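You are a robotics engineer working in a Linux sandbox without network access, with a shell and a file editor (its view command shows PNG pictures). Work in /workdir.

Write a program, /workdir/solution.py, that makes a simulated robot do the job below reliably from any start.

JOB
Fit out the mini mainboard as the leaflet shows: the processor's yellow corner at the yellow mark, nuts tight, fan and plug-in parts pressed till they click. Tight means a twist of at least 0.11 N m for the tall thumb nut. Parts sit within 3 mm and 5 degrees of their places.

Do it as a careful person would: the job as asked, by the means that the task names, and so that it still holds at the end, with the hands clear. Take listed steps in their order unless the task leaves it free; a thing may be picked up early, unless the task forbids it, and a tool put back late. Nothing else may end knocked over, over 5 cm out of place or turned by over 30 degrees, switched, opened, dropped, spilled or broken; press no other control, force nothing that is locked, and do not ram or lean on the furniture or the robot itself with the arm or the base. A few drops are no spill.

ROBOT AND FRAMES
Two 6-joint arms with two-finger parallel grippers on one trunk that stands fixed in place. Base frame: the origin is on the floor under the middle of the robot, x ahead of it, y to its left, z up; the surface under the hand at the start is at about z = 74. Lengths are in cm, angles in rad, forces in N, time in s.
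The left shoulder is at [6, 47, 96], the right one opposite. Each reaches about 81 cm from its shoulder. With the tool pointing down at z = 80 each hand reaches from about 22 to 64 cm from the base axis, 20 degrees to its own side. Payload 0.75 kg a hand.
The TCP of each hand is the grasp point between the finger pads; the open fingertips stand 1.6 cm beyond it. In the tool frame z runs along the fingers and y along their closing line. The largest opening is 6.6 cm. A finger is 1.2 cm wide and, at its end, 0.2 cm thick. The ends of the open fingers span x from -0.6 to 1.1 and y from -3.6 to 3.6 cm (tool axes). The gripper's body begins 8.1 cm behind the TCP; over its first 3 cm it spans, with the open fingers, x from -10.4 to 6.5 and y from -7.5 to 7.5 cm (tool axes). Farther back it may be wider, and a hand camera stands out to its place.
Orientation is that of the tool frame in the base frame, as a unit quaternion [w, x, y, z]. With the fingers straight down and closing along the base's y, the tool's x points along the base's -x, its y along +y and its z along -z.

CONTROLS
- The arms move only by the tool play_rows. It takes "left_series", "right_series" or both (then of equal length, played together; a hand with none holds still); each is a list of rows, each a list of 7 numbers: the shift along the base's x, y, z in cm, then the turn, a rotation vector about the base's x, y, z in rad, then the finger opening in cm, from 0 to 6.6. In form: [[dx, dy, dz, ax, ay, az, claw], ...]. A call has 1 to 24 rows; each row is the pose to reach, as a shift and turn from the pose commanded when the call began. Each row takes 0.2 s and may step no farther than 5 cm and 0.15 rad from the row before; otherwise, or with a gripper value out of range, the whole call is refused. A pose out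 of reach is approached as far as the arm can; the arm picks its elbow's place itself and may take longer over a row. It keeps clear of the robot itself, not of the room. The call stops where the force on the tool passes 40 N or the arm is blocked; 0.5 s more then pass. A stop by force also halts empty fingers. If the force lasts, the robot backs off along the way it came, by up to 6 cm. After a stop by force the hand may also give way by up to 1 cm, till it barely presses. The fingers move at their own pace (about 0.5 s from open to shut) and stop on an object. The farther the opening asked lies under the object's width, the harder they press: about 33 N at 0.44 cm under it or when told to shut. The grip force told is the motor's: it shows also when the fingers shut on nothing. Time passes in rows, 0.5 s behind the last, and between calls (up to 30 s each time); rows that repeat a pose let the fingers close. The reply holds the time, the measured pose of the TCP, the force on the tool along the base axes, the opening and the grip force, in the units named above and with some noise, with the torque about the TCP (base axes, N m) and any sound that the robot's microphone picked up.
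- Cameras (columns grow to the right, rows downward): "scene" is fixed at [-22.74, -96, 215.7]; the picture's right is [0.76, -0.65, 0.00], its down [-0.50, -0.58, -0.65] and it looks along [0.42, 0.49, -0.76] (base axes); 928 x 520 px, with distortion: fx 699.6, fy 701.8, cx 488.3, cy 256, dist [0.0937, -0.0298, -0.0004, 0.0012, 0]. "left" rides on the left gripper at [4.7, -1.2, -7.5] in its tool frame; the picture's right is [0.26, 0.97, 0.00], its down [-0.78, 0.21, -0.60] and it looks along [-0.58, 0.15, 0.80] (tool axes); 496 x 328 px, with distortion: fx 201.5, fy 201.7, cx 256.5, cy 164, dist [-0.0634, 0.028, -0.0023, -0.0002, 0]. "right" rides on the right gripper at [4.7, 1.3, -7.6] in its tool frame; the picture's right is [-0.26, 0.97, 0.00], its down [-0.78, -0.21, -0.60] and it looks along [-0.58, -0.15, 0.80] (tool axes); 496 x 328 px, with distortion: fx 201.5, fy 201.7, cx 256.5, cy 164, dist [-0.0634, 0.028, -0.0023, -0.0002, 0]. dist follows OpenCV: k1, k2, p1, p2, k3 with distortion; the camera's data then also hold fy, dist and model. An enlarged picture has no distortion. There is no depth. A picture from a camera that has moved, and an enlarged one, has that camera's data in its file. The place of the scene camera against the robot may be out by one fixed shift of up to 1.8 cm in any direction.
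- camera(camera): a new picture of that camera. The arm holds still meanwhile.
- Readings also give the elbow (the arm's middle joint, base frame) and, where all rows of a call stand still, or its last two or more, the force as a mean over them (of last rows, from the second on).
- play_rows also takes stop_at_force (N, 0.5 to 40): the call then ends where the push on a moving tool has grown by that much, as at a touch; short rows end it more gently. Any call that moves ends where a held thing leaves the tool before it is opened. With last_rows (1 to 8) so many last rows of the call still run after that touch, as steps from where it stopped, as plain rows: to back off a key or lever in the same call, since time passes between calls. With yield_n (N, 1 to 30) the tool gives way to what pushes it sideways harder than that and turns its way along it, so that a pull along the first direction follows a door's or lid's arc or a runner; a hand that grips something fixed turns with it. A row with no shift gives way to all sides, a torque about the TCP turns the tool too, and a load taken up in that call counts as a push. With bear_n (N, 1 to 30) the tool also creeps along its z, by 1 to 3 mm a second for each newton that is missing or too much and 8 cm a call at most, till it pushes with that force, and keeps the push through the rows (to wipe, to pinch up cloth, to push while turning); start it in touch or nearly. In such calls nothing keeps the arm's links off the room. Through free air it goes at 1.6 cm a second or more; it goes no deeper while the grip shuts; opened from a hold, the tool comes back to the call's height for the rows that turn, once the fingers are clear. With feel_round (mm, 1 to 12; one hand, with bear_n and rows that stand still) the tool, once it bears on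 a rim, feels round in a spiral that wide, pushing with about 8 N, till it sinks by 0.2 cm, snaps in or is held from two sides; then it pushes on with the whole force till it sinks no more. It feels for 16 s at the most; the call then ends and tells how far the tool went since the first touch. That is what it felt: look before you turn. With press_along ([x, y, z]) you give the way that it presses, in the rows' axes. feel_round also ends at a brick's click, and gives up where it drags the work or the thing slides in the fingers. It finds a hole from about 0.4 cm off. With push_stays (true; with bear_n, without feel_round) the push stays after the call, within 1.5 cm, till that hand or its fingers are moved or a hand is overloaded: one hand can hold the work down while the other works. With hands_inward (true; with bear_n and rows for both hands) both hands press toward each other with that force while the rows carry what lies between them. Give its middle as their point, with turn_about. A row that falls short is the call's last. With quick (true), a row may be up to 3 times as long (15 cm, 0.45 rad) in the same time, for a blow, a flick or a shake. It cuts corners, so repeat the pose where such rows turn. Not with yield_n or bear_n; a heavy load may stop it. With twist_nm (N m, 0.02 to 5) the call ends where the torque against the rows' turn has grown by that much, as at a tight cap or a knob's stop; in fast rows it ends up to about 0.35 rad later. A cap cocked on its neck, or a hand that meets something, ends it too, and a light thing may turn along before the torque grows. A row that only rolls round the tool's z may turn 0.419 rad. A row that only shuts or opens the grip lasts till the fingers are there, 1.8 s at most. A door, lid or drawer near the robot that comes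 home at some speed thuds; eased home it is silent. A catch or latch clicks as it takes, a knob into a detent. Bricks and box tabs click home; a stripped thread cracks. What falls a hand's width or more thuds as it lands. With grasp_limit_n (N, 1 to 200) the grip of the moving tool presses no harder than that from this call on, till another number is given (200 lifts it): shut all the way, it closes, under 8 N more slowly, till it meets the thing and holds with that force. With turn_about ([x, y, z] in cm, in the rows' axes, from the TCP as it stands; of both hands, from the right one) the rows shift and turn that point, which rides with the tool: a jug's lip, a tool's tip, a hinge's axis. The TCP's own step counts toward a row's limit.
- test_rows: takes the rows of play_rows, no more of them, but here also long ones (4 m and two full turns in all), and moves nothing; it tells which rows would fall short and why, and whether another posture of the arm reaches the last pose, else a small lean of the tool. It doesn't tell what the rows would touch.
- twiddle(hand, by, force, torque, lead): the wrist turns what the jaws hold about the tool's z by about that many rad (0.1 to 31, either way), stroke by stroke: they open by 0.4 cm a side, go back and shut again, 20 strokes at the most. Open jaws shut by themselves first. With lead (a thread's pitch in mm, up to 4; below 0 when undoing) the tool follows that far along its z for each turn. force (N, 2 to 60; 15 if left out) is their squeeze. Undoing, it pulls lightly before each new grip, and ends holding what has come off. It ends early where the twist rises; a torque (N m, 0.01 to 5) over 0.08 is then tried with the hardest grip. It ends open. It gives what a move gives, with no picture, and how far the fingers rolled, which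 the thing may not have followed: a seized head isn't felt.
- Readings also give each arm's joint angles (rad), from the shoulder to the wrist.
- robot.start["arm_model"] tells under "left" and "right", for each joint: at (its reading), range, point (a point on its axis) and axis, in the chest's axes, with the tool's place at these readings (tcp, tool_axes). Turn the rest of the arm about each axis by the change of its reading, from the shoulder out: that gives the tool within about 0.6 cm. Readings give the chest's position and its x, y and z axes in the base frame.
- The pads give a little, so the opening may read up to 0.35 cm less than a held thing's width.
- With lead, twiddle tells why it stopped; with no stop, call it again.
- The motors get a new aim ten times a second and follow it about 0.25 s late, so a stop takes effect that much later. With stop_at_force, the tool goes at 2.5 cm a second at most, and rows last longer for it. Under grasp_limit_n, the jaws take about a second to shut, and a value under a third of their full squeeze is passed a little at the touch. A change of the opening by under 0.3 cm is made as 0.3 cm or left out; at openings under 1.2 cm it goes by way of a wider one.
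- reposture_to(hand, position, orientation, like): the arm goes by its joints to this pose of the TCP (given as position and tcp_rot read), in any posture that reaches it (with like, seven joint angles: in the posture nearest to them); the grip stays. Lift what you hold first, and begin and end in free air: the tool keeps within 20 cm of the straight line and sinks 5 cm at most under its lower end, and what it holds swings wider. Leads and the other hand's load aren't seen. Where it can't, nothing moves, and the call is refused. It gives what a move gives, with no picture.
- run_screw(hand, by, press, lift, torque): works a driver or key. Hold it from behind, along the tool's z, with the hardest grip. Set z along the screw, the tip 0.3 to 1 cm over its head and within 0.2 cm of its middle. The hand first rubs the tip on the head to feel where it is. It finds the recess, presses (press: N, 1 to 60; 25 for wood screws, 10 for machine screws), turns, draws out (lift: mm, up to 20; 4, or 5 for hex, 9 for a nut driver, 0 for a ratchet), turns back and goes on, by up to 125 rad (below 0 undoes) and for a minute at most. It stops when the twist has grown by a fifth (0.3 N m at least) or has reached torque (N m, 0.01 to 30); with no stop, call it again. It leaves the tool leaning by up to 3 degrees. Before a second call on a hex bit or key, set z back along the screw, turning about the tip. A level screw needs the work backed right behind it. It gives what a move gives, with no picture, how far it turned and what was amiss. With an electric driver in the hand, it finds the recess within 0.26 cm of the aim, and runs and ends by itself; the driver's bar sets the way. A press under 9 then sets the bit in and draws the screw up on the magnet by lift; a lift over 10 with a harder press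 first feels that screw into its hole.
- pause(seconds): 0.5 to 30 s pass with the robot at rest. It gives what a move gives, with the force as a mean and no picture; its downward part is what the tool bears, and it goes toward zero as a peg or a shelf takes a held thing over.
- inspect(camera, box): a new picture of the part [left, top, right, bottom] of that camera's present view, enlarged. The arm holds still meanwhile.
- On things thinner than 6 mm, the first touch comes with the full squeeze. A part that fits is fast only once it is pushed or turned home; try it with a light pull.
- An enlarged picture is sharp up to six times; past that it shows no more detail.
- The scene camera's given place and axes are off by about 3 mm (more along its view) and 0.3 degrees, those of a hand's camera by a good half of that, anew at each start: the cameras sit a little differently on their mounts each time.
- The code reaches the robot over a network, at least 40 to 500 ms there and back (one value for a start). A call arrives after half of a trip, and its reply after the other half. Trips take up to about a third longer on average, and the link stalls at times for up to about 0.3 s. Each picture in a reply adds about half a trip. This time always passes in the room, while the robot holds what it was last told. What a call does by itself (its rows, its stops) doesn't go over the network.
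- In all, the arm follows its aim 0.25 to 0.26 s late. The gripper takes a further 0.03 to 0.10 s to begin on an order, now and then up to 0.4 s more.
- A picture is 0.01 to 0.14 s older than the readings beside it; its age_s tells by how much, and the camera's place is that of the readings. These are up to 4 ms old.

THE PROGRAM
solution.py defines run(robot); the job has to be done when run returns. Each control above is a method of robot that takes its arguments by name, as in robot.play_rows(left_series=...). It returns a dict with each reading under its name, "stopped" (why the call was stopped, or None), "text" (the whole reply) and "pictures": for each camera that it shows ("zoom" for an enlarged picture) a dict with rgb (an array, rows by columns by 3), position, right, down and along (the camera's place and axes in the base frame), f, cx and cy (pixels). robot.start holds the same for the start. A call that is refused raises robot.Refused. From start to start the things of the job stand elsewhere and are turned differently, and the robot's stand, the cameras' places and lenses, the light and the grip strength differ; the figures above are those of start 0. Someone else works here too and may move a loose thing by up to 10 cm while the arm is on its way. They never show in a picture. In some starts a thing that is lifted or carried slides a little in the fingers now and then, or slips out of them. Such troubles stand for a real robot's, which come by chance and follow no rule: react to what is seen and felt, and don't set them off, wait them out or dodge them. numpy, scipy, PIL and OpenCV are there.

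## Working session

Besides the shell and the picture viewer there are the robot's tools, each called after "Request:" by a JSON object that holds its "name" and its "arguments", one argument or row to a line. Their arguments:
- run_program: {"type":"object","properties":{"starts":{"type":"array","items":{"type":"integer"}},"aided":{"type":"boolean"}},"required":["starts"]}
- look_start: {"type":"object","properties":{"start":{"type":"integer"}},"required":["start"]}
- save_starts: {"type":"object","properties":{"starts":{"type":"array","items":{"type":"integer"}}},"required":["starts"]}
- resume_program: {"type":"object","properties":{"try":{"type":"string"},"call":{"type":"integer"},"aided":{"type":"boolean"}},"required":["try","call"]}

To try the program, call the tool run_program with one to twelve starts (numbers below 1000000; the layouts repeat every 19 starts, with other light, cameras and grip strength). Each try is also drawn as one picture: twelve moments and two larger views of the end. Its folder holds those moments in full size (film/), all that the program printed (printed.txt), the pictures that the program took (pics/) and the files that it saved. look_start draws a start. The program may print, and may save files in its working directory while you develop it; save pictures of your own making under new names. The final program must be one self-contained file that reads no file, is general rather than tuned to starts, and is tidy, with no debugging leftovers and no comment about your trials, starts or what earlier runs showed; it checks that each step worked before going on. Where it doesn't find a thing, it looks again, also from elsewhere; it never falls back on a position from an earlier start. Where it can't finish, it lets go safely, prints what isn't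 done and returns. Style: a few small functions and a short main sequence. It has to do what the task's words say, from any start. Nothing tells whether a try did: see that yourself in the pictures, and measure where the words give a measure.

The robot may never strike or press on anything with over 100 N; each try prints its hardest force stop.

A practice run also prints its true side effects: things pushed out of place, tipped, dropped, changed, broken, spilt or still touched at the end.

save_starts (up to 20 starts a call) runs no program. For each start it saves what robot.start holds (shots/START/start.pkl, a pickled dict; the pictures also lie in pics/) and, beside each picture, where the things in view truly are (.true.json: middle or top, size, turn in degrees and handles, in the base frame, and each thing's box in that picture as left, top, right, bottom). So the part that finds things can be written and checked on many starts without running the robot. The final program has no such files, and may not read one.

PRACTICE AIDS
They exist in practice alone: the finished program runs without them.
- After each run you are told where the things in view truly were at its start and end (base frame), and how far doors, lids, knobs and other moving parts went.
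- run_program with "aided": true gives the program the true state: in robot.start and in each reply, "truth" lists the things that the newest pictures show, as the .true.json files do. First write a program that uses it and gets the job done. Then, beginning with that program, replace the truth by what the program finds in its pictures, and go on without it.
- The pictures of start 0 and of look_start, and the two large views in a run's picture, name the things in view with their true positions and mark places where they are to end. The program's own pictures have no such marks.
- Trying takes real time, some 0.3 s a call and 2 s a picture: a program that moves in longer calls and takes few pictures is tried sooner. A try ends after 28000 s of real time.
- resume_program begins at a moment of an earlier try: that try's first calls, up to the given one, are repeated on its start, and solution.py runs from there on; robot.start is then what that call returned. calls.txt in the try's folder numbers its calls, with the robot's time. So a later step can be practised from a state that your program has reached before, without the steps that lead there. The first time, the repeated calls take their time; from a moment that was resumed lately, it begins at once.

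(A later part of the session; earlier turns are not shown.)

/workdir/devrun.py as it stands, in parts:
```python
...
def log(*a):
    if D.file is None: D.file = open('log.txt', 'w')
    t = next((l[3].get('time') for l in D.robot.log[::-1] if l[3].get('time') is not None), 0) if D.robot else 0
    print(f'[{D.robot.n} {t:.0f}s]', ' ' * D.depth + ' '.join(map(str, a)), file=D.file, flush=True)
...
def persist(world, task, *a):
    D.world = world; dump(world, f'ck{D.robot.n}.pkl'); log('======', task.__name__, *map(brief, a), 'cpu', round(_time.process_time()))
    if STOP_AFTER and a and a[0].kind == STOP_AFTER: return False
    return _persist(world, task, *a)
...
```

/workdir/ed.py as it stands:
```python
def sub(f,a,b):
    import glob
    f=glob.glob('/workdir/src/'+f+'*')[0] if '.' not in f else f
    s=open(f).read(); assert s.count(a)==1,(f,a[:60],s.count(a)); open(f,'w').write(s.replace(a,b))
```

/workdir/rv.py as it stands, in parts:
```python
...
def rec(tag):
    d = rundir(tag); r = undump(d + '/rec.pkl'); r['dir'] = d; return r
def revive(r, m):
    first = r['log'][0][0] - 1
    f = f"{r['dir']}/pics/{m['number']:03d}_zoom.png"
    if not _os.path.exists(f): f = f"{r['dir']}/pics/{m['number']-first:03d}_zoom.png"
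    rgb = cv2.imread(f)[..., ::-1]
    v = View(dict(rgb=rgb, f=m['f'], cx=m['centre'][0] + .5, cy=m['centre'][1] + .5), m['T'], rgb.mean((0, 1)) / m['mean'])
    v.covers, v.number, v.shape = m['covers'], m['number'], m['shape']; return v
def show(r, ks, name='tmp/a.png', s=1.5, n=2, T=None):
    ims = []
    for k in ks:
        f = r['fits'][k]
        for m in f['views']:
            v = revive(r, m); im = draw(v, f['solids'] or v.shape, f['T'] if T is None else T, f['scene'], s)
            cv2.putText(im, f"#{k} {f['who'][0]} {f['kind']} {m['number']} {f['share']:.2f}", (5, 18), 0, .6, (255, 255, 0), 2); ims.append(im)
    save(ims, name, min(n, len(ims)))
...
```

```bash
cd /workdir; cat > lg.sh <<'EOF'
#!/bin/bash
# lg.sh TAG FROM TO : compact log
f=$(ls -d /workdir/runs/*$1 | tail -1)/log.txt
awk -v a=$2 -v b=$3 '{n=substr($1,2)+0; if(n>=a && n<=b) print}' $f | grep -v -E "${4:-register|identify|travel| = review| = hover|yellowness}" | sed -E 's/ [0-9]+s\]/]/; s/, / /g; s/-0\.0([] ])/0\1/g; s/ +/ /g' | cut -c1-170
EOF
chmod +x lg.sh; grep -h "======" runs/049_start61/log.txt | tr '\n' ' '; echo; ./lg.sh 049_start58 141 260
```

```text
[0 0s] ====== prepare cpu 0 [58 74s] ====== fit_part processor cpu 15 [154 189s] ====== fit_part heat sink cpu 47 [399 449s] ====== fit_part drive cpu 88 [461 542s] ====== fit_part radio cpu 94 [540 648s] ====== fit_part spacer cpu 100 [574 694s] ====== fit_part spacer cpu 103 [607 738s] ====== fit_part spacer cpu 107 [651 796s] ====== fit_part spacer cpu 111 [693 865s] ====== fit_part cooler cpu 114 [732 922s] ====== fit_part nut cpu 119 [927 1325s] ====== fit_part nut cpu 130 [1280 1897s] ====== fit_part nut cpu 163 [1435 2250s] ====== fit_part nut cpu 174 [1578 2601s] ====== fit_part fan cpu 185 [1688 2748s] ====== fit_part memory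 cpu 195 [2416 3797s] ====== g cpu 240 
[142] peck left <40.93 7.89 75.47 y-0 t0> -> [0.009 -0.05 0.09]
[142] sunk_in left <-2.20 1.20 1.50 y0 t0>
[143] push [0 0 -5.0] moved [-0.01 -0.02 0] read [-0.3 0.5 5.2] 
[144] push [0 0 -2.0] moved [0.0 0.01 0.0] read [0.3 -2.4 1.1] 
[148] fit#49 fit_held processor [146 148] share 0.71 moved [0 -0.01 0.04] [0.0 -0.7 0.3]
[148] misplacement () <40.91 7.86 75.48 y-0 t0> <40.96 7.83 75.57 y0 t1> -> (0.057 0.116)
[148] = sunk_in True
[149] push [0.0 0.0 0.0] moved [-0.03 -0.02 0.05] read [0.5 0.0 -0.4] 
[150] grip left 3.98 -> 3.98 0.1
[151] let_go left -> processor
[151] inspect left processor 0.020 0.110
[155] fit#54 inspect processor [153 155] share 0.84 moved [0.05 -0.02 0.04] [-0.4 0.5 -0.2]
[155] misplacement () <40.90 7.85 75.50 y-0 t0> <40.94 7.83 75.55 y-0 t1> -> (0.049 0.087)
[155] = inspect 0.057
[155] = insert 0.057
[155] ====== fit_part heat sink cpu 57
[155] fetch heat sink
[155] hover heat sink
[158] grip right 5.6 -> 5.59 0.0
[158] review right heat sink
[159] fit#56 review drive [159] share 0.84 moved [0.08 0.05 -0.09] [0.0 0.1 0.2]
[159] fit#57 review heat sink [159] share 0.87 moved [0.02 0.1 -0.12] [0.0 -0.1 0.4]
[161] grip right 3.5 -> 3.49 0.1
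[163] settle right <33.00 -22.13 78.44 y-124 t13> 0.200 -> [0.143 0.042 0.168]
[164] fit#60 fetch heat sink [160 164] share 0.78 moved [0 -0.02 0.03] [0.1 -0.1 0.0]
[173] settle right <33.00 -22.14 76.29 y-124 t13> 0.090 -> [-0.023 -0.087 0.044]
[174] grip right 0 -> 2.48 33.4
[175] = fetch right
[175] put right -> (False <29.03 0.46 74.00 y90 t0>)
[175] lay_down right <29.03 0.46 74.00 y90 t0>
[177] fit#61 fit_held heat sink [177] share 0.35 moved [0.02 -0.04 0.02] [0.1 0.1 0.1]
[178] settle right <29.01 0.49 77.33 y-90 t13> 0.150 -> [-0.013 -0.034 0.047]
[180] push [0.0 0.0 0.0] moved [-0.01 0.0 0.01] read [-1.0 -0.8 0.6] 
[181] grip right 3.38 -> 3.38 0.0
[182] let_go right -> heat sink
[182] fetch heat sink
[182] hover heat sink
[185] grip left 5.6 -> 5.58 0.1
[185] review left heat sink
[186] fit#63 review memory [186] share 0.56 moved [0.03 -0.02 0.0] [0 0.0 0.5]
[186] fit#64 review memory rack [186] share 0.77 moved [0.28 -0.23 0.08] [0.1 0.0 -1.6]
[186] fit#65 review heat sink [186] share 0.90 moved [-0.07 -0.18 -0.01] [0.0 0.0 0]
[188] grip left 3.5 -> 3.49 0.1
[190] settle left <29.02 0.33 78.49 y90 t13> 0.200 -> [0.059 -0.013 0.075]
[191] fit#68 fetch heat sink [187 191] share 0.85 moved [-0.02 0.0 0.01] [0 0.1 0.1]
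[194] settle left <29.01 0.34 76.34 y90 t13> 0.090 -> [0.018 0.021 0.089]
[195] grip left 0 -> 2.48 33.0
[196] = fetch left
[196] put left -> (True <45.79 0.33 75.50 y180 t0>)
[196] insert left heat sink <45.79 0.33 75.50 y180 t0>
[204] fit#74 fit_held heat sink [202 204] share 0.51 moved [0.05 0.0 0.04] [-0.1 0.2 0.0]
[205] settle left <45.70 0.54 78.57 y180 t13> 0.150 -> [-0.131 -0.015 -0.004]
[207] peck left <45.76 0.47 75.52 y180 t0> -> [-0.03 -0.056 0.149]
[207] sunk_in left <2.60 -6.20 1.50 y180 t0>
[208] push [0 0 -14.0] moved [-0.01 0.05 -0.02] read [2.3 -2.0 15.9] 
[209] push [0 0 -2.0] moved [-0.01 -0.01 0.01] read [1.6 -1.5 3.1] 
[213] fit#79 fit_held heat sink [211 213] share 0.52 moved [-0.05 -0.01 0.05] [0 -0.4 0]
[213] misplacement <45.72 0.49 75.51 y180 t0> <45.69 0.46 75.67 y180 t0> -> (0.042 0.167)
[213] = sunk_in True
[214] push [0.0 0.0 0.0] moved [-0.02 -0.02 0.06] read [2.2 -3.8 -0.1] 
[215] grip left 3.38 -> 3.38 0.0
[216] let_go left -> heat sink
[216] inspect left heat sink 0.085 0.240
[220] fit#84 inspect heat sink [218 220] share 0.87 moved [0.01 -0.03 0.06] [0.2 -0.3 0]
[220] misplacement <45.74 0.50 75.52 y-0 t0> <45.75 0.48 75.66 y-0 t0> -> (0.024 0.151)
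[220] = inspect 0.141
[220] = insert 0.141
[220] click_in heat sink
[220] best_press heat sink -> (left <-0.50 0.00 3.29 y180 t13>)
[222] grip left 0 -> 0.0 26.0
[232] settle left <45.23 0.46 79.46 y180 t13> 0.080 -> [-0.133 0.166 -0.259]
[234] push [0 0 -10.0] moved [-0.13 0.01 -0.08] read [0.0 0.0 10.0] 
[235] push [0 0 -17.0] moved [0.01 0.02 0.0] read [-1.3 2.7 18.3] 
[236] push [0 0 -22.0] moved [0.0 0.01 0.0] read [-0.6 0.6 26.1] 
[237] push [0 0 -26.0] moved [0.01 0.01 0.0] read [0.2 0.5 29.2] 
[238] push [0 0 -30.0] moved [0.04 0.03 -0.03] read [1.0 -0.5 34.8] 
[239] push [0 0 -33.0] moved [0.0 0.0 0.0] read [1.2 0.4 38.6] 
[240] push [0.0 0.0 0.0] moved [0.01 0.01 0.08] read [1.3 -1.2 1.8] 
[242] grip left 4 -> 4.0 0.0
[242] inspect left heat sink 0 0.240
[246] fit#90 inspect heat sink [244 246] share 0.88 moved [0.01 0 0.14] [0.3 -0.3 -0.8]
[246] misplacement <45.70 0.52 75.52 y-0 t0> <45.71 0.52 75.66 y-1 t0> -> (0.014 0.155)
[246] = inspect 0.141
[246] !! click_in Setback the heat sink didn't click
[246] withdraw 
[247] push [0.0 0.0 0.0] moved [-0.03 -0.11 0.02] read [4.0 -5.0 -0.3] 
[248] grip left 4.9 -> 4.9 0.1
[249] push [0.0 0.0 0.0] moved [0.04 -0.02 -0.04] read [0.4 0.8 -0.1] 
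[250] grip right 4.28 -> 4.28 0.2
[254] click_in heat sink
[254] best_press heat sink -> (left <-0.50 0.00 3.29 y180 t13>)
[257] grip left 0 -> 0.0 26.0
```

```bash
cd /workdir && ./lg.sh 049_start58 260 330 | grep -E "settle|push|inspect heat|\*\*" | head -30; for s in 57 61; do echo; grep -n -E "click_in|HEARD|\*\*.*heard" runs/049_start$s/log.txt | cut -c1-130 | head -24; done
```

```text
[267] settle left <45.21 0.48 79.46 y180 t13> 0.080 -> [-0.027 -0.11 0.095]
[269] push [0 0 -10.0] moved [-0.09 0.04 -0.09] read [-1.4 1.7 10.2] 
[270] push [0 0 -17.0] moved [0.01 0.01 0.0] read [-1.5 3.7 20.1] 
[271] push [0 0 -22.0] moved [0.01 0.01 0.0] read [-2.7 4.5 23.1] 
[272] push [0 0 -26.0] moved [0.0 0.01 0.0] read [-3.7 5.9 28.3] 
[273] push [0 0 -30.0] moved [0.0 0.02 -0.01] read [-1.4 3.5 32.9] 
[274] push [0 0 -33.0] moved [0.01 0 0.0] read [-2.5 5.6 36.5] 
[275] push [0.0 0.0 0.0] moved [0.01 -0.04 0.07] read [-1.7 1.9 2.6] 
[281] fit#96 inspect heat sink [279 281] share 0.90 moved [0.01 -0.02 0.15] [0.5 -0.3 -0.3]
[282] push [0.0 0.0 0.0] moved [-0.09 -0.12 0.09] read [-1.7 1.2 -0.8] 
[284] push [0.0 0.0 0.0] moved [0.02 -0.03 -0.03] read [0.2 -1.0 -0.6] 
[296] settle left <45.25 0.51 79.49 y180 t13> 0.080 -> [0.069 -0.035 -0.07]
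[298] push [0 0 -10.0] moved [-0.13 0 -0.12] read [-2.5 4.0 8.7] 
[299] push [0 0 -17.0] moved [0.01 0.02 0.0] read [-1.8 3.6 18.5] 
[300] push [0 0 -22.0] moved [0.02 0.01 -0.01] read [-1.7 4.0 25.7] 
[301] push [0 0 -26.0] moved [0.0 0 0.01] read [-1.8 4.7 29.1] 
[302] push [0 0 -30.0] moved [0.01 0.01 0] read [-3.2 4.6 34.7] 
[303] push [0 0 -33.0] moved [0.0 0.01 0.0] read [-2.7 4.5 37.2] 
[304] push [0.0 0.0 0.0] moved [0.03 -0.02 0.07] read [2.2 -3.0 1.6] 
[310] fit#102 inspect heat sink [308 310] share 0.87 moved [0.01 0.0 0.15] [0.3 -0.2 0]
[311] push [0.0 0.0 0.0] moved [-0.07 -0.16 0.05] read [2.4 -4.6 -1.0] 
[313] push [0.0 0.0 0.0] moved [0.01 -0.08 -0.09] read [-0.3 -0.2 -1.3] 

222:[240 298s] click_in heat sink
229:[247 308s]  ** right joints allow a turn about the tool's z of: [3.665, -2.269] | heard: snap
230:[247 308s]  push [-0.0, -0.0, -17.0] moved [0.04, 0.04, -0.1] read [-1.5, -0.7, 16.3] HEARD
231:[248 309s]  push [0.0, 0.0, 0.0] moved [0.0, 0.05, 0.06] read [-1.8, -1.4, -0.1] HEARD
293:[300 367s] click_in drive
301:[310 381s]  ** right joints allow a turn about the tool's z of: [3.491, -2.443] | heard: snap
302:[310 381s]  push [-0.0, -0.0, -22.0] moved [0.01, 0.02, -0.11] read [-1.4, -2.3, 21.6] HEARD
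303:[311 382s]  push [0.0, 0.0, 0.0] moved [0.01, -0.05, 0.05] read [-1.6, -2.4, 0.0] HEARD
336:[336 415s]  push [0.0, 0.0, 0.0] moved [0.0, 0.0, 0.02] read [-0.6, -0.9, -0.4] HEARD
439:[464 579s]   ** right joints allow a turn about the tool's z of: [0.698, -5.236] | heard: snap
440:[464 579s]   push [-0.0, -0.0, -14.0] moved [-0.05, -0.07, -0.2] read [-0.8, 0.3, 13.0] HEARD
441:[465 580s]   push [-0.0, -0.0, -2.0] moved [0.0, -0.0, 0.02] read [4.9, 6.3, 3.1] HEARD
449:[470 583s]  push [0.0, 0.0, 0.0] moved [0.11, 0.05, 0.03] read [5.3, 6.1, 0.5] HEARD
713:[675 848s]  push [0.0, 0.0, 0.0] moved [-0.04, -0.07, 0.01] read [-3.6, -2.5, -0.3] HEARD
760:[744 920s]  push [0.0, 0.0, 0.0] moved [-0.13, -0.05, -0.07] read [-1.1, -0.9, -1.2] HEARD
785:[772 961s]  push [0.0, 0.0, 0.0] moved [0.03, 0.08, 0.01] read [-2.0, -1.1, -0.6] HEARD
807:[785 979s]  push [0.0, 0.0, 0.0] moved [0.08, -0.1, -0.0] read [-2.1, 0.6, -0.4] HEARD

280:[377 425s] click_in heat sink
291:[392 445s]  ** right joints allow a turn about the tool's z of: [0.524, -5.585] | heard: snap
292:[392 445s]  push [-0.0, -0.0, -33.0] moved [-0.0, 0.02, -0.06] read [0.2, -0.6, 38.2] HEARD
293:[393 447s]  push [0.0, 0.0, 0.0] moved [0.0, 0.01, 0.16] read [0.2, -0.3, 0.2] HEARD
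355:[444 516s] click_in drive
365:[454 538s]  ** left joints allow a turn about the tool's z of: [2.269, -3.665] | heard: snap
366:[454 538s]  push [-0.0, -0.0, -22.0] moved [-0.01, 0.05, -0.12] read [-0.4, -0.6, 21.9] HEARD
367:[455 539s]  push [0.0, 0.0, 0.0] moved [-0.03, 0.01, 0.04] read [-1.3, 1.7, 0.2] HEARD
434:[528 640s]   ** right joints allow a turn about the tool's z of: [3.84, -2.094] | heard: snap
435:[528 640s]   push [-0.0, -0.0, -14.0] moved [-0.01, -0.0, -0.13] read [-0.1, 0.4, 17.2] HEARD
436:[529 641s]   push [-0.0, -0.0, -2.0] moved [-0.02, -0.04, 0.03] read [-3.0, -2.4, -0.1] HEARD
444:[534 645s]  push [0.0, 0.0, 0.0] moved [0.03, -0.05, 0.19] read [-3.5, -5.1, 0.4] HEARD
707:[751 956s]  push [0.0, 0.0, 0.0] moved [0.17, 0.05, 0.02] read [2.0, -0.1, -2.9] HEARD
1422:[1669 2728s] click_in fan
1430:[1681 2744s]  ** left joints allow a turn about the tool's z of: [2.269, -3.84] | heard: snap
1431:[1681 2744s]  push [-0.0, -0.0, -22.0] moved [-0.0, -0.08, -0.07] read [1.0, -0.9, 23.3] HEARD
1432:[1682 2746s]  push [0.0, 0.0, 0.0] moved [-0.03, -0.01, 0.04] read [-1.8, 0.4, 1.7] HEARD
1524:[1791 2894s]  push [0.0, 0.0, 0.0] moved [-0.07, -0.01, 0.05] read [-1.4, -0.4, -0.6] HEARD
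1591:[1903 3056s]  push [0.0, 0.0, 0.0] moved [-0.06, -0.02, 0.05] read [-0.5, 1.9, 0.1] HEARD
1658:[2017 3227s]  push [0.0, 0.0, 0.0] moved [-0.03, -0.04, 0.08] read [-0.4, 1.0, 1.1] HEARD
1725:[2123 3376s]  push [0.0, 0.0, 0.0] moved [-0.04, -0.02, 0.06] read [0.2, -0.3, 0.7] HEARD
1791:[2205 3489s]  push [0.0, 0.0, 0.0] moved [-0.04, -0.07, 0.09] read [-0.8, -1.1, 0.9] HEARD
1858:[2288 3604s]  push [0.0, 0.0, 0.0] moved [-0.07, -0.02, 0.03] read [1.1, -0.7, -0.5] HEARD
1888:[2312 3647s]  push [0.0, 0.0, 0.0] moved [-0.01, 0.03, -0.02] read [0.1, 1.6, -0.6] HEARD
```

```bash
cd /workdir && python3 rv.py 049_start58 84 90
```

```text
[ WARN:0@0.360] global loadsave.cpp:275 findDecoder imread_('/workdir/runs/049_start58/pics/220_zoom.png'): can't open/read file: check file path/integrity
Traceback (most recent call last):
  File "/workdir/rv.py", line 22, in <module>
    show(rec(sys.argv[1]), map(int, sys.argv[2:]))
    ~~~~^^^^^^^^^^^^^^^^^^^^^^^^^^^^^^^^^^^^^^^^^^
  File "/workdir/rv.py", line 18, in show
    v = revive(r, m); im = draw(v, f['solids'] or v.shape, f['T'] if T is None else T, f['scene'], s)
  File "/workdir/rv.py", line 10, in revive
    rgb = cv2.imread(f)[..., ::-1]
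          ~~~~~~~~~~~~~^^^^^^^^^^^
TypeError: 'NoneType' object is not subscriptable
```

View /workdir/tmp/a.png

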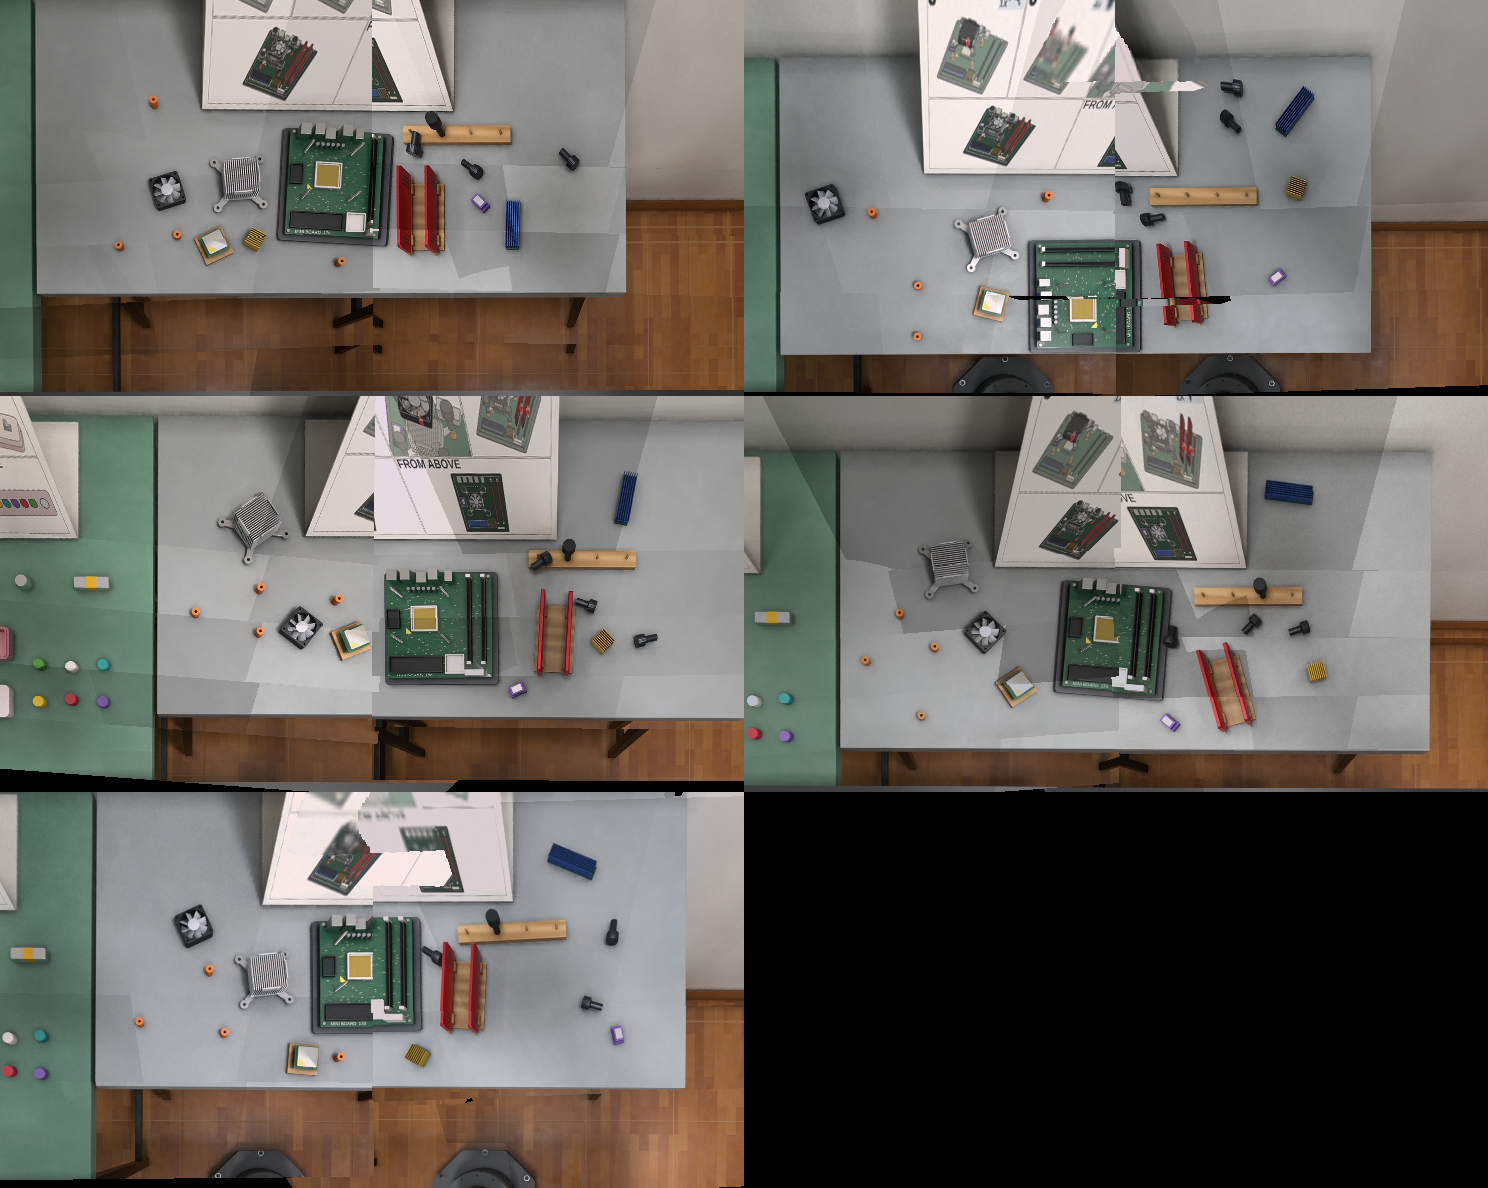

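```bash
cd /workdir && for s in 58 57 61; do ls runs/049_start$s/pics/*.png | wc -l; ls runs/049_start$s/pics/*.png | sed 's/.*\///; s/_zoom.png//' | tr '\n' ' ' | cut -c1-700; echo; ls -la runs/049_start$s | awk '{print $5,$9}' | tr '\n' ' '; echo; done; cat runs/049_start58/pics/004_zoom.json; sed -n '215,222p' runs/049_start58/calls.txt
```

```text
147
000_left.png 000_right.png 000_scene.png 004 007 009 011 013 016 017 019 022 024 026 029 031 034 037 040 042 044 046 049 050 053 055 058 060 063 065 068 073 074 075 076 079 080 081 082 084 085 086 087 090 091 092 093 095 096 097 098 103 104 105 106 109 110 111 112 114 115 116 117 120 121 122 123 125 126 127 128 134 135 139 151 153 154 155 156 168 169 170 171 175 176 177 178 183 184 188 203 213 214 218 227 230 231 232 233 239 240 241 242 247 248 249 250 253 274 275 276 277 291 312 313 314 315 328 343 344 345 346 359 380 381 382 383 396 417 418 419 420 432 453 454 455 456 468 486 487 488 489 501 522 523 524 525 

  4096 . 4096 .. 10215 calls.txt 2432911 ck0.pkl 1181213 ck155.pkl 1181196 ck480.pkl 1151276 ck58.pkl 4096 film 1343643 film.png 32464 log.txt 12288 pics 507 printed.txt 4850095 rec.pkl 85681 solution.py 
347
000_left.png 000_right.png 000_scene.png 004 007 009 012 014 016 017 020 022 025 027 029 032 034 038 040 042 045 047 049 050 053 056 058 061 063 066 068 073 074 075 076 079 080 081 082 084 085 086 087 090 091 092 093 095 096 097 098 1030 1031 1032 1033 103 104 105 106 1072 1073 1074 1075 1087 1088 1091 1092 1095 1096 109 1108 110 111 112 114 115 116 117 120 121 122 123 125 126 127 128 134 135 139 147 149 150 151 152 169 170 171 172 178 179 180 181 196 197 198 199 201 202 203 204 220 221 222 223 227 228 229 230 235 236 240 249 251 252 253 254 261 262 263 264 268 269 270 271 275 283 284 285 286 291 292 296 311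 313 314 315 316 325 326 327 328 332 333 334 335 338 350 351 352 353 357 358 363 368 

  4096 . 4096 .. 23614 calls.txt 2432913 ck0.pkl 1179872 ck1074.pkl 1181017 ck202.pkl 1180981 ck254.pkl 1180772 ck317.pkl 1180384 ck476.pkl 1180179 ck514.pkl 1179969 ck551.pkl 1151270 ck58.pkl 1179763 ck582.pkl 1179556 ck620.pkl 1179349 ck661.pkl 4096 film 1297905 film.png 80247 log.txt 20480 pics 1840 printed.txt 10357692 rec.pkl 85681 solution.py 
753
000_left.png 000_right.png 000_scene.png 004 007 009 012 014 016 017 020 022 025 027 029 032 034 038 040 043 045 047 050 051 054 056 059 061 064 066 069 074 075 076 077 080 081 082 083 085 086 087 088 091 092 093 094 096 097 098 099 1002 1003 1004 1005 1007 1008 1009 1010 1012 1013 1014 1015 1018 1019 1020 1021 1023 1024 1025 1026 1030 1031 1032 1033 1035 1036 1037 1038 1040 1041 1042 1043 1045 1046 1047 1048 104 1050 1051 1052 1053 1057 105 1067 1068 1069 106 1070 1072 1073 1074 1075 1077 1078 1079 107 1080 1082 1083 1084 1085 1088 1089 1090 1091 1095 1096 1097 1098 1100 1101 1102 1103 1105 1106 1107 1108 110 1110 1111 1112 1113 1115 1116 1117 1118 111 1122 1123 1127 112 1132 113 1142 1143 

  4096 . 4096 .. 54906 calls.txt 2432908 ck0.pkl 1179139 ck1280.pkl 1178927 ck1435.pkl 1181020 ck154.pkl 1178724 ck1578.pkl 1178679 ck1688.pkl 1178532 ck2416.pkl 1181194 ck399.pkl 1180997 ck461.pkl 1180601 ck540.pkl 1180387 ck574.pkl 1151276 ck58.pkl 1180183 ck607.pkl 1179964 ck651.pkl 1179759 ck693.pkl 1179557 ck732.pkl 1179351 ck927.pkl 4096 film 1342759 film.png 156140 log.txt 57344 pics 706 printed.txt 21850178 rec.pkl 85681 solution.py 
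{"position": [20.79, 29.97, 114.31], "right": [-0.003, 1.0, 0.0018], "down": [0.6711, 0.0007, 0.7414], "along": [0.7414, 0.0034, -0.6711], "f": 481.6, "cx": 270.0, "cy": 403.0, "age_s": 0.127}215 273.6 s play_rows
216 275.3 s play_rows
217 275.5 s inspect
218 275.8 s inspect
219 276.1 s inspect
220 276.5 s inspect
221 278.6 s play_rows
222 280.1 s play_rows
```

```bash
cd /workdir && ls -l --time-style=full-iso runs/049_start61/ck*.pkl runs/049_start5[78]/log.txt runs/049_start61/solution.py | awk '{print $7,$9}' | cut -c1-8,19- | sort | head -30; python3 - <<'EOF'
exec(open('/workdir/ed.py').read())
sub('rv.py',"""    first = r['log'][0][0] - 1
    f = f"{r['dir']}/pics/{m['number']:03d}_zoom.png"
    if not _os.path.exists(f): f = f"{r['dir']}/pics/{m['number']-first:03d}_zoom.png"
""","""    if 'files' not in r:
        files = sorted(glob.glob(r['dir'] + '/pics/*_zoom.png'), key=lambda f: int(f.split('/')[-1].split('_')[0]))
        calls = [l[0] for l in r['log'] if l[1] == 'inspect']; r['files'] = dict(zip(calls[::-1], files[::-1]))
    f = r['files'][m['number']]
""")
sub('devrun.py',"'cpu', round(_time.process_time()))\n    if STOP","'cpu', round(_time.process_time()), _time.strftime('%H:%M:%S'))\n    if STOP")
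EOF
python3 rv.py 049_start58 84 90
```

```text
00:01:57 runs/049_start61/ck1280.pkl
00:08:42 runs/049_start61/ck1435.pkl
00:16:53 runs/049_start61/ck1578.pkl
00:20:16 runs/049_start61/ck1688.pkl
00:52:47 runs/049_start61/ck2416.pkl
23:26:51 runs/049_start61/solution.py
23:26:52 runs/049_start61/ck0.pkl
23:28:03 runs/049_start61/ck58.pkl
23:30:14 runs/049_start61/ck154.pkl
23:34:17 runs/049_start61/ck399.pkl
23:35:30 runs/049_start61/ck461.pkl
23:35:46 runs/049_start58/log.txt
23:36:58 runs/049_start61/ck540.pkl
23:37:34 runs/049_start61/ck574.pkl
23:38:09 runs/049_start61/ck607.pkl
23:38:53 runs/049_start61/ck651.pkl
23:39:44 runs/049_start61/ck693.pkl
23:40:29 runs/049_start61/ck732.pkl
23:47:11 runs/049_start61/ck927.pkl
23:50:23 runs/049_start57/log.txt
```

View /workdir/tmp/a.png

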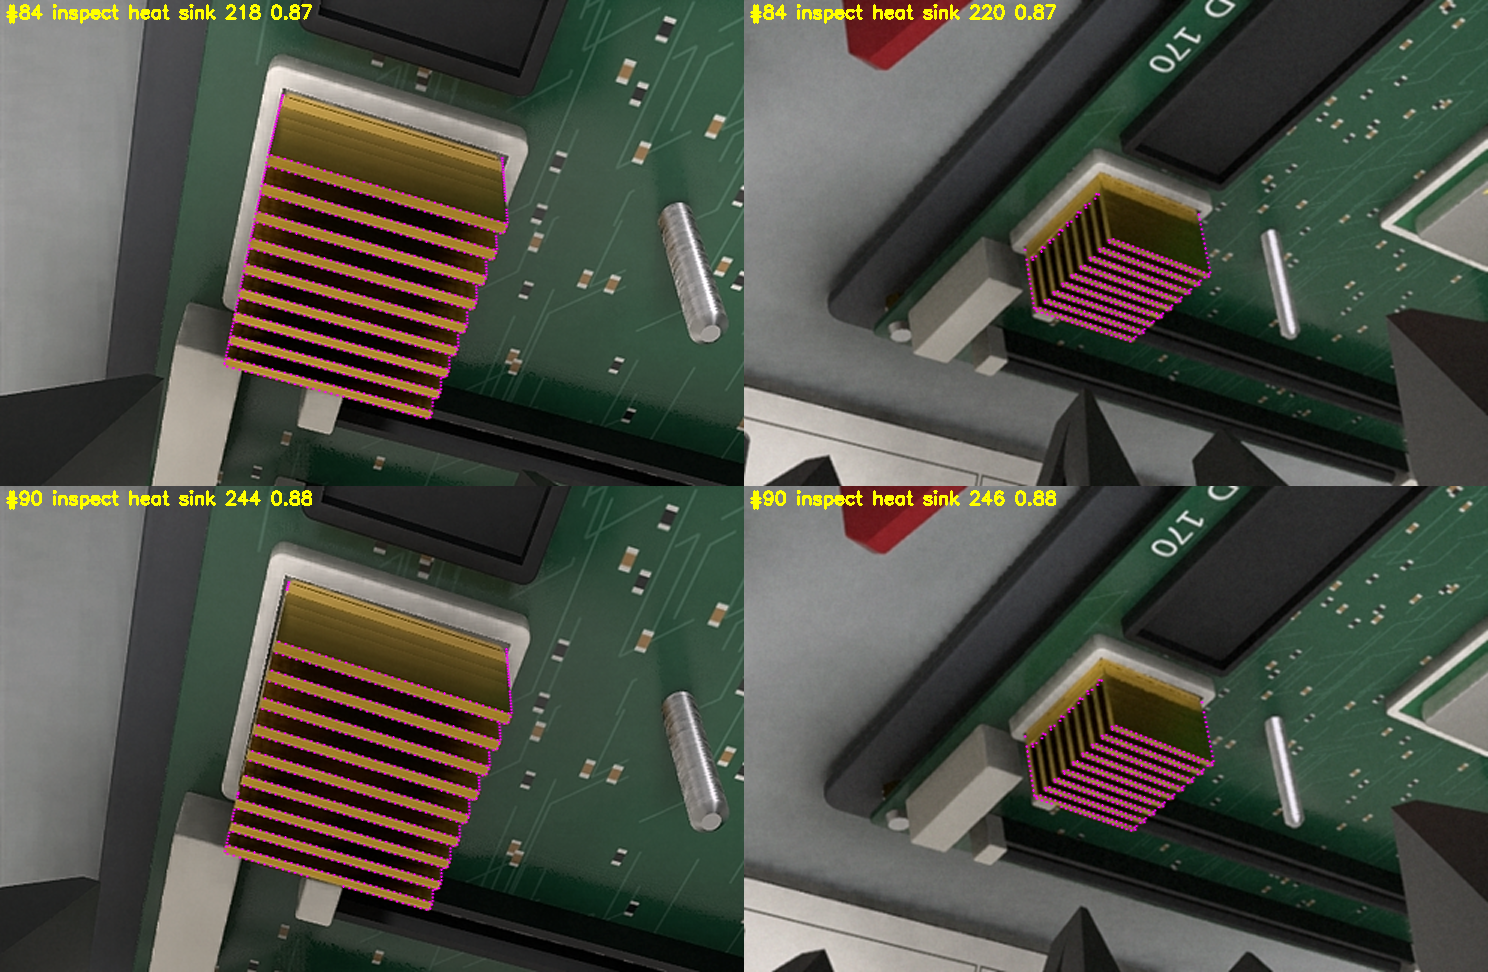

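```bash
cd /workdir && ./lg.sh 049_start57 218 254 | grep -v -E "grip|fetch|let_go"; echo; ./lg.sh 049_start61 355 399 | grep -v -E "grip|fetch|let_go"
```

```text
[224] fit#89 fit_held heat sink [222 224] share 0.45 moved [0.01 -0.11 0.08] [-0.3 0.3 -0.2]
[225] settle right <38.76 -4.92 78.24 y-87 t4> 0.150 -> [-0.014 0.07 0.047]
[227] peck right <38.84 -5.17 75.47 y93 t0> -> [0.04 -0.017 0.189]
[227] sunk_in right <2.60 -6.20 1.50 y180 t0>
[228] push [0 0 -14.0] moved [0.01 0.01 -0.07] read [0.7 -0.2 13.0] 
[229] push [0 0 -2.0] moved [0.01 -0.02 0.04] read [0.6 -0.5 3.2] 
[233] fit#94 fit_held heat sink [231 233] share 0.50 moved [0 -0.01 0.01] [-0.1 0.1 0]
[233] misplacement <38.87 -5.16 75.49 y93 t0> <38.90 -5.10 75.63 y93 t0> -> (0.061 0.147)
[233] = sunk_in True
[234] push [0.0 0.0 0.0] moved [0 -0.1 0.15] read [-1.4 -2.4 -0.5] 
[236] inspect right heat sink 0.085 0.240
[240] fit#99 inspect heat sink [238 240] share 0.76 moved [-0.02 -0.03 0.06] [0.2 0 0.3]
[240] misplacement <38.89 -5.17 75.51 y-87 t0> <38.87 -5.20 75.65 y-87 t0> -> (0.040 0.145)
[240] = inspect 0.140
[240] = insert 0.140
[240] click_in heat sink
[240] best_press heat sink -> (right <-0.26 0.00 3.35 y-0 t4>)
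[244] settle right <38.86 -4.93 79.53 y-87 t4> 0.080 -> [-0.001 0.018 -0.019]
[246] push [0 0 -10.0] moved [0 -0.03 -0.04] read [-0.6 -1.6 8.3] 
[247] ** right joints allow a turn about the tool's z of: [3.665 -2.269] | heard: snap
[247] push [0 0 -17.0] moved [0.04 0.04 -0.1] read [-1.5 -0.7 16.3] HEARD
[248] push [0.0 0.0 0.0] moved [0.0 0.05 0.06] read [-1.8 -1.4 -0.1] HEARD
[250] inspect right heat sink 0 0.240
[254] fit#105 inspect heat sink [252 254] share 0.76 moved [-0.01 0 0.02] [0.2 0 0.1]
[254] misplacement <38.89 -5.17 75.50 y-87 t0> <38.88 -5.17 75.52 y-87 t0> -> (0.006 0.024)
[254] = inspect 0.018
[254] ====== fit_part drive cpu 74
[254] hover drive

[359] fit#98 fit_held heat sink [357 359] share 0.42 moved [-0.02 0 -0.03] [0.0 0.6 0.1]
[360] settle right <33.99 -0.02 78.47 y88 t6> 0.150 -> [-0.031 0.057 -0.054]
[364] peck right <34.04 0.49 75.49 y88 t0> -> [0.04 0.015 0.137]
[364] sunk_in right <2.60 -6.20 1.50 y180 t0>
[365] push [0 0 -14.0] moved [0.01 0.02 -0.05] read [-0.9 -2.5 14.4] 
[366] push [0 0 -2.0] moved [0.01 -0.01 0.04] read [-0.5 -0.4 3.4] 
[370] fit#103 fit_held heat sink [368 370] share 0.55 moved [0.0 0.01 0.01] [-0.1 -0.1 -0.1]
[370] misplacement <34.04 0.49 75.50 y88 t0> <34.04 0.52 75.64 y88 t0> -> (0.029 0.144)
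[370] = sunk_in True
[371] push [0.0 0.0 0.0] moved [0.07 -0.01 0.0] read [0.1 -0.5 0.1] 
[373] inspect right heat sink 0.085 0.240
[377] fit#108 inspect heat sink [375 377] share 0.75 moved [0.02 0.03 0.06] [0.5 -0.3 -0.1]
[377] misplacement <34.04 0.46 75.53 y-92 t0> <34.07 0.48 75.67 y-92 t0> -> (0.037 0.159)
[377] = inspect 0.142
[377] = insert 0.142
[377] click_in heat sink
[377] best_press heat sink -> (right <1.01 0.00 3.20 y180 t6>)
[385] settle right <34.03 -0.56 79.38 y88 t6> 0.080 -> [0.012 -0.064 0.036]
[387] push [0 0 -10.0] moved [-0.01 -0.1 -0.15] read [-0.7 -0.5 8.7] 
[388] push [0 0 -17.0] moved [0.01 0.02 -0.02] read [-1.8 -1.3 16.6] 
[389] push [0 0 -22.0] moved [0 0.02 -0.02] read [0.8 -0.5 24.7] 
[390] push [0 0 -26.0] moved [0 0.01 -0.01] read [0.1 -0.5 29.0] 
[391] push [0 0 -30.0] moved [-0.01 -0.03 0.0] read [-0.8 -1.8 32.5] 
[392] ** right joints allow a turn about the tool's z of: [0.524 -5.585] | heard: snap
[392] push [0 0 -33.0] moved [0 0.02 -0.06] read [0.2 -0.6 38.2] HEARD
[393] push [0.0 0.0 0.0] moved [0.0 0.01 0.16] read [0.2 -0.3 0.2] HEARD
[395] inspect right heat sink 0 0.240
[399] fit#114 inspect heat sink [397 399] share 0.72 moved [0.0 0.01 0.02] [0.4 -0.2 0.3]
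[399] misplacement <34.07 0.48 75.50 y-92 t0> <34.08 0.49 75.53 y-92 t0> -> (0.010 0.037)
[399] = inspect 0.025
[399] ====== fit_part drive cpu 88
[399] hover drive
```

```bash
cd /workdir && ./lg.sh 049_start61 1688 1900 | grep -v -E "grip|let_go|settle" | cut -c1-125 | head -70
```

```text
[1688] fit#513 inspect fan [1686 1688] share 0.96 moved [-0.06 0.07 0.02] [-0.2 -0.1 -0.3]
[1688] misplacement <41.60 4.92 78.91 y-91 t0> <41.53 5.00 78.93 y-91 t0> -> (0.098 0.030)
[1688] = inspect 0.019
[1688] ====== fit_part memory cpu 195
[1688] fetch memory
[1688] hover memory
[1691] review right memory
[1692] fit#515 review memory [1692] share 0.89 moved [0 -0.04 -0.01] [0 0 0.1]
[1692] fit#516 review memory rack [1692] share 0.91 moved [0.22 0.11 0] [0.0 0 -1.2]
[1692] fit#517 review memory [1692] share 0.99 moved [0.0 0.11 -0.01] [0.0 0.0 -1.6]
[1697] fit#519 fetch memory [1693 1697] share 0.91 moved [-0.03 0.0 -0.14] [0.0 0 0.0]
[1702] = fetch right
[1702] put right -> (True <41.13 -2.16 75.50 y89 t0>)
[1702] insert right memory <41.13 -2.16 75.50 y89 t0>
[1710] fit#525 fit_held memory [1708 1710] share 0.62 moved [0.02 -0.01 0.08] [0.2 0.3 -0.3]
[1712] peck right <41.01 -2.23 75.49 y89 t0> -> [0.007 0.137 0.527]
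[1715] peck right <41.01 -2.28 75.49 y89 t0> -> [0.02 0.181 0.559]
[1717] peck right <41.00 -2.31 75.49 y89 t0> -> [0.033 0.183 0.546]
[1722] fit#530 fit_held memory [1720 1722] share 0.58 moved [-0.01 0.01 0.07] [0.2 0.2 -0.1]
[1728] peck right <41.02 -2.16 75.52 y89 t0> -> [0.052 0.231 0.501]
[1731] peck right <40.99 -2.33 75.52 y89 t0> -> [0.034 0.214 0.566]
[1734] peck right <40.88 -2.28 75.52 y89 t0> -> [0.128 0.283 0.557]
[1739] fit#535 fit_held memory [1737 1739] share 0.68 moved [0.04 -0.01 0.0] [0.3 0.1 0]
[1745] peck right <41.11 -2.26 75.50 y89 t0> -> [0.053 0.489 0.524]
[1755] peck right <41.05 -2.32 75.50 y89 t0> -> [0.041 0.242 0.535]
[1758] peck right <41.07 -2.36 75.50 y89 t0> -> [0.011 0.313 0.497]
[1763] fit#540 fit_held memory [1761 1763] share 0.55 moved [0.01 0.0 0.01] [-0.5 0.0 0]
[1768] peck right <41.05 -2.20 75.53 y89 t0> -> [0.04 0.126 0.502]
[1771] peck right <41.02 -2.33 75.53 y89 t0> -> [0.031 0.178 0.573]
[1774] peck right <40.91 -2.28 75.53 y89 t0> -> [0.15 0.136 0.625]
[1779] fit#545 fit_held memory [1777 1779] share 0.63 moved [-0.01 0.01 0] [-0.1 -0.1 0.1]
[1782] peck right <41.01 -2.33 75.52 y89 t0> -> [0.033 0.197 0.548]
[1785] peck right <40.98 -2.22 75.52 y89 t0> -> [0.1 0.172 0.515]
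[1790] peck right <40.99 -2.27 75.52 y89 t0> -> [0.083 0.202 0.488]
[1790] !! insert Setback the memory didn't go in
[1790] withdraw 
[1791] push [0.0 0.0 0.0] moved [-0.07 -0.01 0.05] read [-1.4 -0.4 -0.6] HEARD
[1793] push [0.0 0.0 0.0] moved [-0.04 -0.04 0.02] read [1.0 0.3 1.2] 
[1797] put right -> (True <41.02 -2.25 75.50 y89 t0>)
[1797] insert right memory <41.02 -2.25 75.50 y89 t0>
[1805] fit#551 fit_held memory [1803 1805] share 0.56 moved [-0.06 -0.01 -0.03] [-0.2 0.1 -0.1]
[1808] peck right <40.95 -2.23 75.51 y89 t0> -> [0.004 0.071 0.517]
[1813] peck right <40.94 -2.24 75.51 y89 t0> -> [0.078 0.163 0.446]
[1820] peck right <40.94 -2.30 75.51 y89 t0> -> [0.05 0.252 0.466]
[1825] fit#556 fit_held memory [1823 1825] share 0.59 moved [0.07 0.0 0.06] [-0.3 -0.1 0.2]
[1829] peck right <40.97 -2.30 75.53 y89 t0> -> [0.072 0.201 0.469]
[1833] peck right <40.99 -2.33 75.53 y89 t0> -> [0.08 0.22 0.475]
[1837] peck right <40.93 -2.31 75.53 y89 t0> -> [0.166 0.322 0.482]
[1842] fit#561 fit_held memory [1840 1842] share 0.62 moved [-0.04 0 0.02] [0.3 0.1 -0.2]
[1853] peck right <40.91 -2.18 75.53 y89 t0> -> [0.093 0.086 0.476]
[1860] peck right <40.94 -2.25 75.53 y89 t0> -> [0.095 0.141 0.479]
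[1863] peck right <40.93 -2.34 75.53 y89 t0> -> [0.206 0.459 0.541]
[1868] fit#566 fit_held memory [1866 1868] share 0.56 moved [0.07 0.0 0] [0 -0.1 0.4]
[1877] peck right <40.92 -2.19 75.51 y89 t0> -> [0.148 0.059 0.55]
[1881] peck right <41.08 -2.28 75.51 y89 t0> -> [0.023 0.193 0.487]
[1883] peck right <40.95 -2.26 75.51 y89 t0> -> [0.117 0.079 0.612]
[1888] fit#571 fit_held memory [1886 1888] share 0.58 moved [-0.03 0.01 0.03] [0.5 -0.1 -0.3]
[1894] peck right <41.03 -2.26 75.54 y89 t0> -> [0.004 0.123 0.58]
[1896] peck right <41.01 -2.27 75.54 y89 t0> -> [0.048 0.153 0.577]
```

```bash
cd /workdir && cat > t50.py <<'EOF'
exec(open('rv.py').read())
r=rec('049_start61')
for l in r['log']:
    if l[0] in (1710,1712): print(l[0],l[1],[t for t in l[3].get('truth',[]) if 'memory m' in t['name'] or 'board' in t['name']])
show(r,[525],s=1.5)
EOF
python3 t50.py; ./lg.sh 049_start61 2200 2420 | grep -v -E "grip|let_go|settle|fit_held|peck.* 0\.[56][0-9]*\]" | cut -c1-125 | head -50
```

```text
1710 inspect [{'name': 'green mainboard', 'centre': [40.7, 2.8, 76.0], 'size': [18.6, 18.6, 4.0], 'yaw': -91.0, 'tilt': 0, 'foot_top_z': [74.0, 78.0]}, {'name': 'red memory module', 'centre': [35.7, -9.9, 76.2], 'size': [0.7, 13.3, 3.3], 'yaw': -92.0, 'tilt': 0, 'foot_top_z': [74.6, 77.9]}, {'name': 'red memory module', 'centre': [41.5, -2.3, 79.0], 'size': [0.7, 13.3, 3.3], 'yaw': -91.0, 'tilt': 1, 'foot_top_z': [77.3, 80.7]}]
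1712 play_rows [{'name': 'green mainboard', 'centre': [40.7, 2.8, 76.0], 'size': [18.6, 18.6, 4.0], 'yaw': -91.0, 'tilt': 0, 'foot_top_z': [74.0, 78.0]}, {'name': 'red memory module', 'centre': [35.7, -9.9, 76.2], 'size': [0.7, 13.3, 3.3], 'yaw': -92.0, 'tilt': 0, 'foot_top_z': [74.6, 77.9]}, {'name': 'red memory module', 'centre': [41.5, -2.0, 77.7], 'size': [0.7, 13.3, 3.3], 'yaw': -91.0, 'tilt': 1, 'foot_top_z': [76.0, 79.5]}]
[2201] peck right <40.91 -2.33 75.50 y89 t0> -> [0.03 0.227 0.459]
[2204] peck right <40.97 -2.27 75.50 y89 t0> -> [-0.001 0.199 0.463]
[2204] !! insert Setback the memory didn't go in
[2204] withdraw 
[2205] push [0.0 0.0 0.0] moved [-0.04 -0.07 0.09] read [-0.8 -1.1 0.9] HEARD
[2206] push [0.0 0.0 0.0] moved [0.0 0.01 0.01] read [-2.1 -2.3 -0.4] 
[2210] put right -> (True <40.92 -2.25 75.50 y89 t0>)
[2210] insert right memory <40.92 -2.25 75.50 y89 t0>
[2221] peck right <40.87 -2.23 75.51 y89 t0> -> [-0.003 0.111 0.46]
[2229] peck right <40.86 -2.31 75.51 y89 t0> -> [0.035 0.194 0.459]
[2250] peck right <40.81 -2.23 75.76 y89 t1> -> [0.007 0.235 0.482]
[2276] peck right <42.27 -2.06 75.98 y89 t1> -> [0.022 0.164 0.207]
[2276] sunk_in right <5.00 0.80 1.50 y180 t0>
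[2277] push [0 0 -14.0] moved [-0.06 0.09 -0.3] read [-2.5 -1.8 12.9] 
[2278] push [0 0 -2.0] moved [0.0 -0.01 0.02] read [-1.2 -2.7 -0.1] 
[2281] misplacement () <42.27 -2.15 75.76 y89 t1> <42.23 -1.81 75.86 y88 t2> -> (0.342 0.178)
[2281] = sunk_in True
[2282] push [0.0 0.0 0.0] moved [0.09 0.09 0.25] read [-1.6 -1.7 -0.4] 
[2284] inspect right memory 0.185 0.440
[2287] fit#676 inspect memory [2286] share 0.00 moved [0 -0.02 0.0] [0 0.2 0.0]
[2287] misplacement () <42.24 -2.31 75.50 y-91 t0> <42.24 -2.32 75.68 y-91 t0> -> (0.014 0.191)
[2287] !! inspect Setback the memory doesn't sit on its seat
[2287] withdraw 
[2288] push [0.0 0.0 0.0] moved [-0.07 -0.02 0.03] read [1.1 -0.7 -0.5] HEARD
[2289] push [0.0 0.0 0.0] moved [-0.06 0.05 0.12] read [-0.7 -0.6 0.3] 
[2294] fetch memory
[2294] hover memory
[2296] review right memory
[2297] fit#678 review memory rack [2297] share 0.91 moved [0.17 -0.36 -0.27] [0.1 0.0 -0.4]
[2297] fit#679 review memory [2297] share 0.50 moved [0.0 0.21 0.05] [0 0 -3.7]
[2297] fit#680 review memory [2297] share 0.92 moved [-0.01 -0.17 0.02] [0.0 0 0.1]
[2302] fit#682 fetch memory [2298 2302] share 0.88 moved [0 0.02 -0.05] [0.0 0.0 0]
[2307] = fetch right
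[2307] put right -> (True <42.24 -2.31 75.50 y-91 t0>)
[2307] insert right memory <42.24 -2.31 75.50 y-91 t0>
[2311] !! insert Setback the board isn't where it was
[2311] withdraw 
[2312] push [0.0 0.0 0.0] moved [-0.01 0.03 -0.02] read [0.1 1.6 -0.6] HEARD
[2313] push [0.0 0.0 0.0] moved [0.08 -0.14 -0.19] read [0.3 -0.7 -0.1] 
[2318] relocate 
[2322] locate_board left -> <40.32 2.78 73.96 y-91 t0>
[2323] put right -> (True <41.00 -2.24 75.50 y-91 t0>)
[2323] insert right memory <41.00 -2.24 75.50 y-91 t0>
[2340] peck right <40.84 -2.20 75.49 y-91 t0> -> [0.114 0.1 0.48]
[2354] peck right <40.85 -2.23 75.50 y-91 t0> -> [0.092 0.226 0.472]
[2356] peck right <40.88 -2.27 75.50 y-91 t0> -> [0.072 0.167 0.475]
[2380] peck right <40.88 -2.27 75.53 y-91 t0> -> [0.12 0.203 0.498]
[2392] peck right <40.84 -2.28 75.53 y-91 t0> -> [0.098 0.183 0.495]
[2395] peck right <40.80 -2.13 75.53 y-91 t0> -> [0.067 0.14 0.484]
[2399] peck right <40.74 -2.21 75.53 y-91 t0> -> [0.125 0.188 0.473]
```

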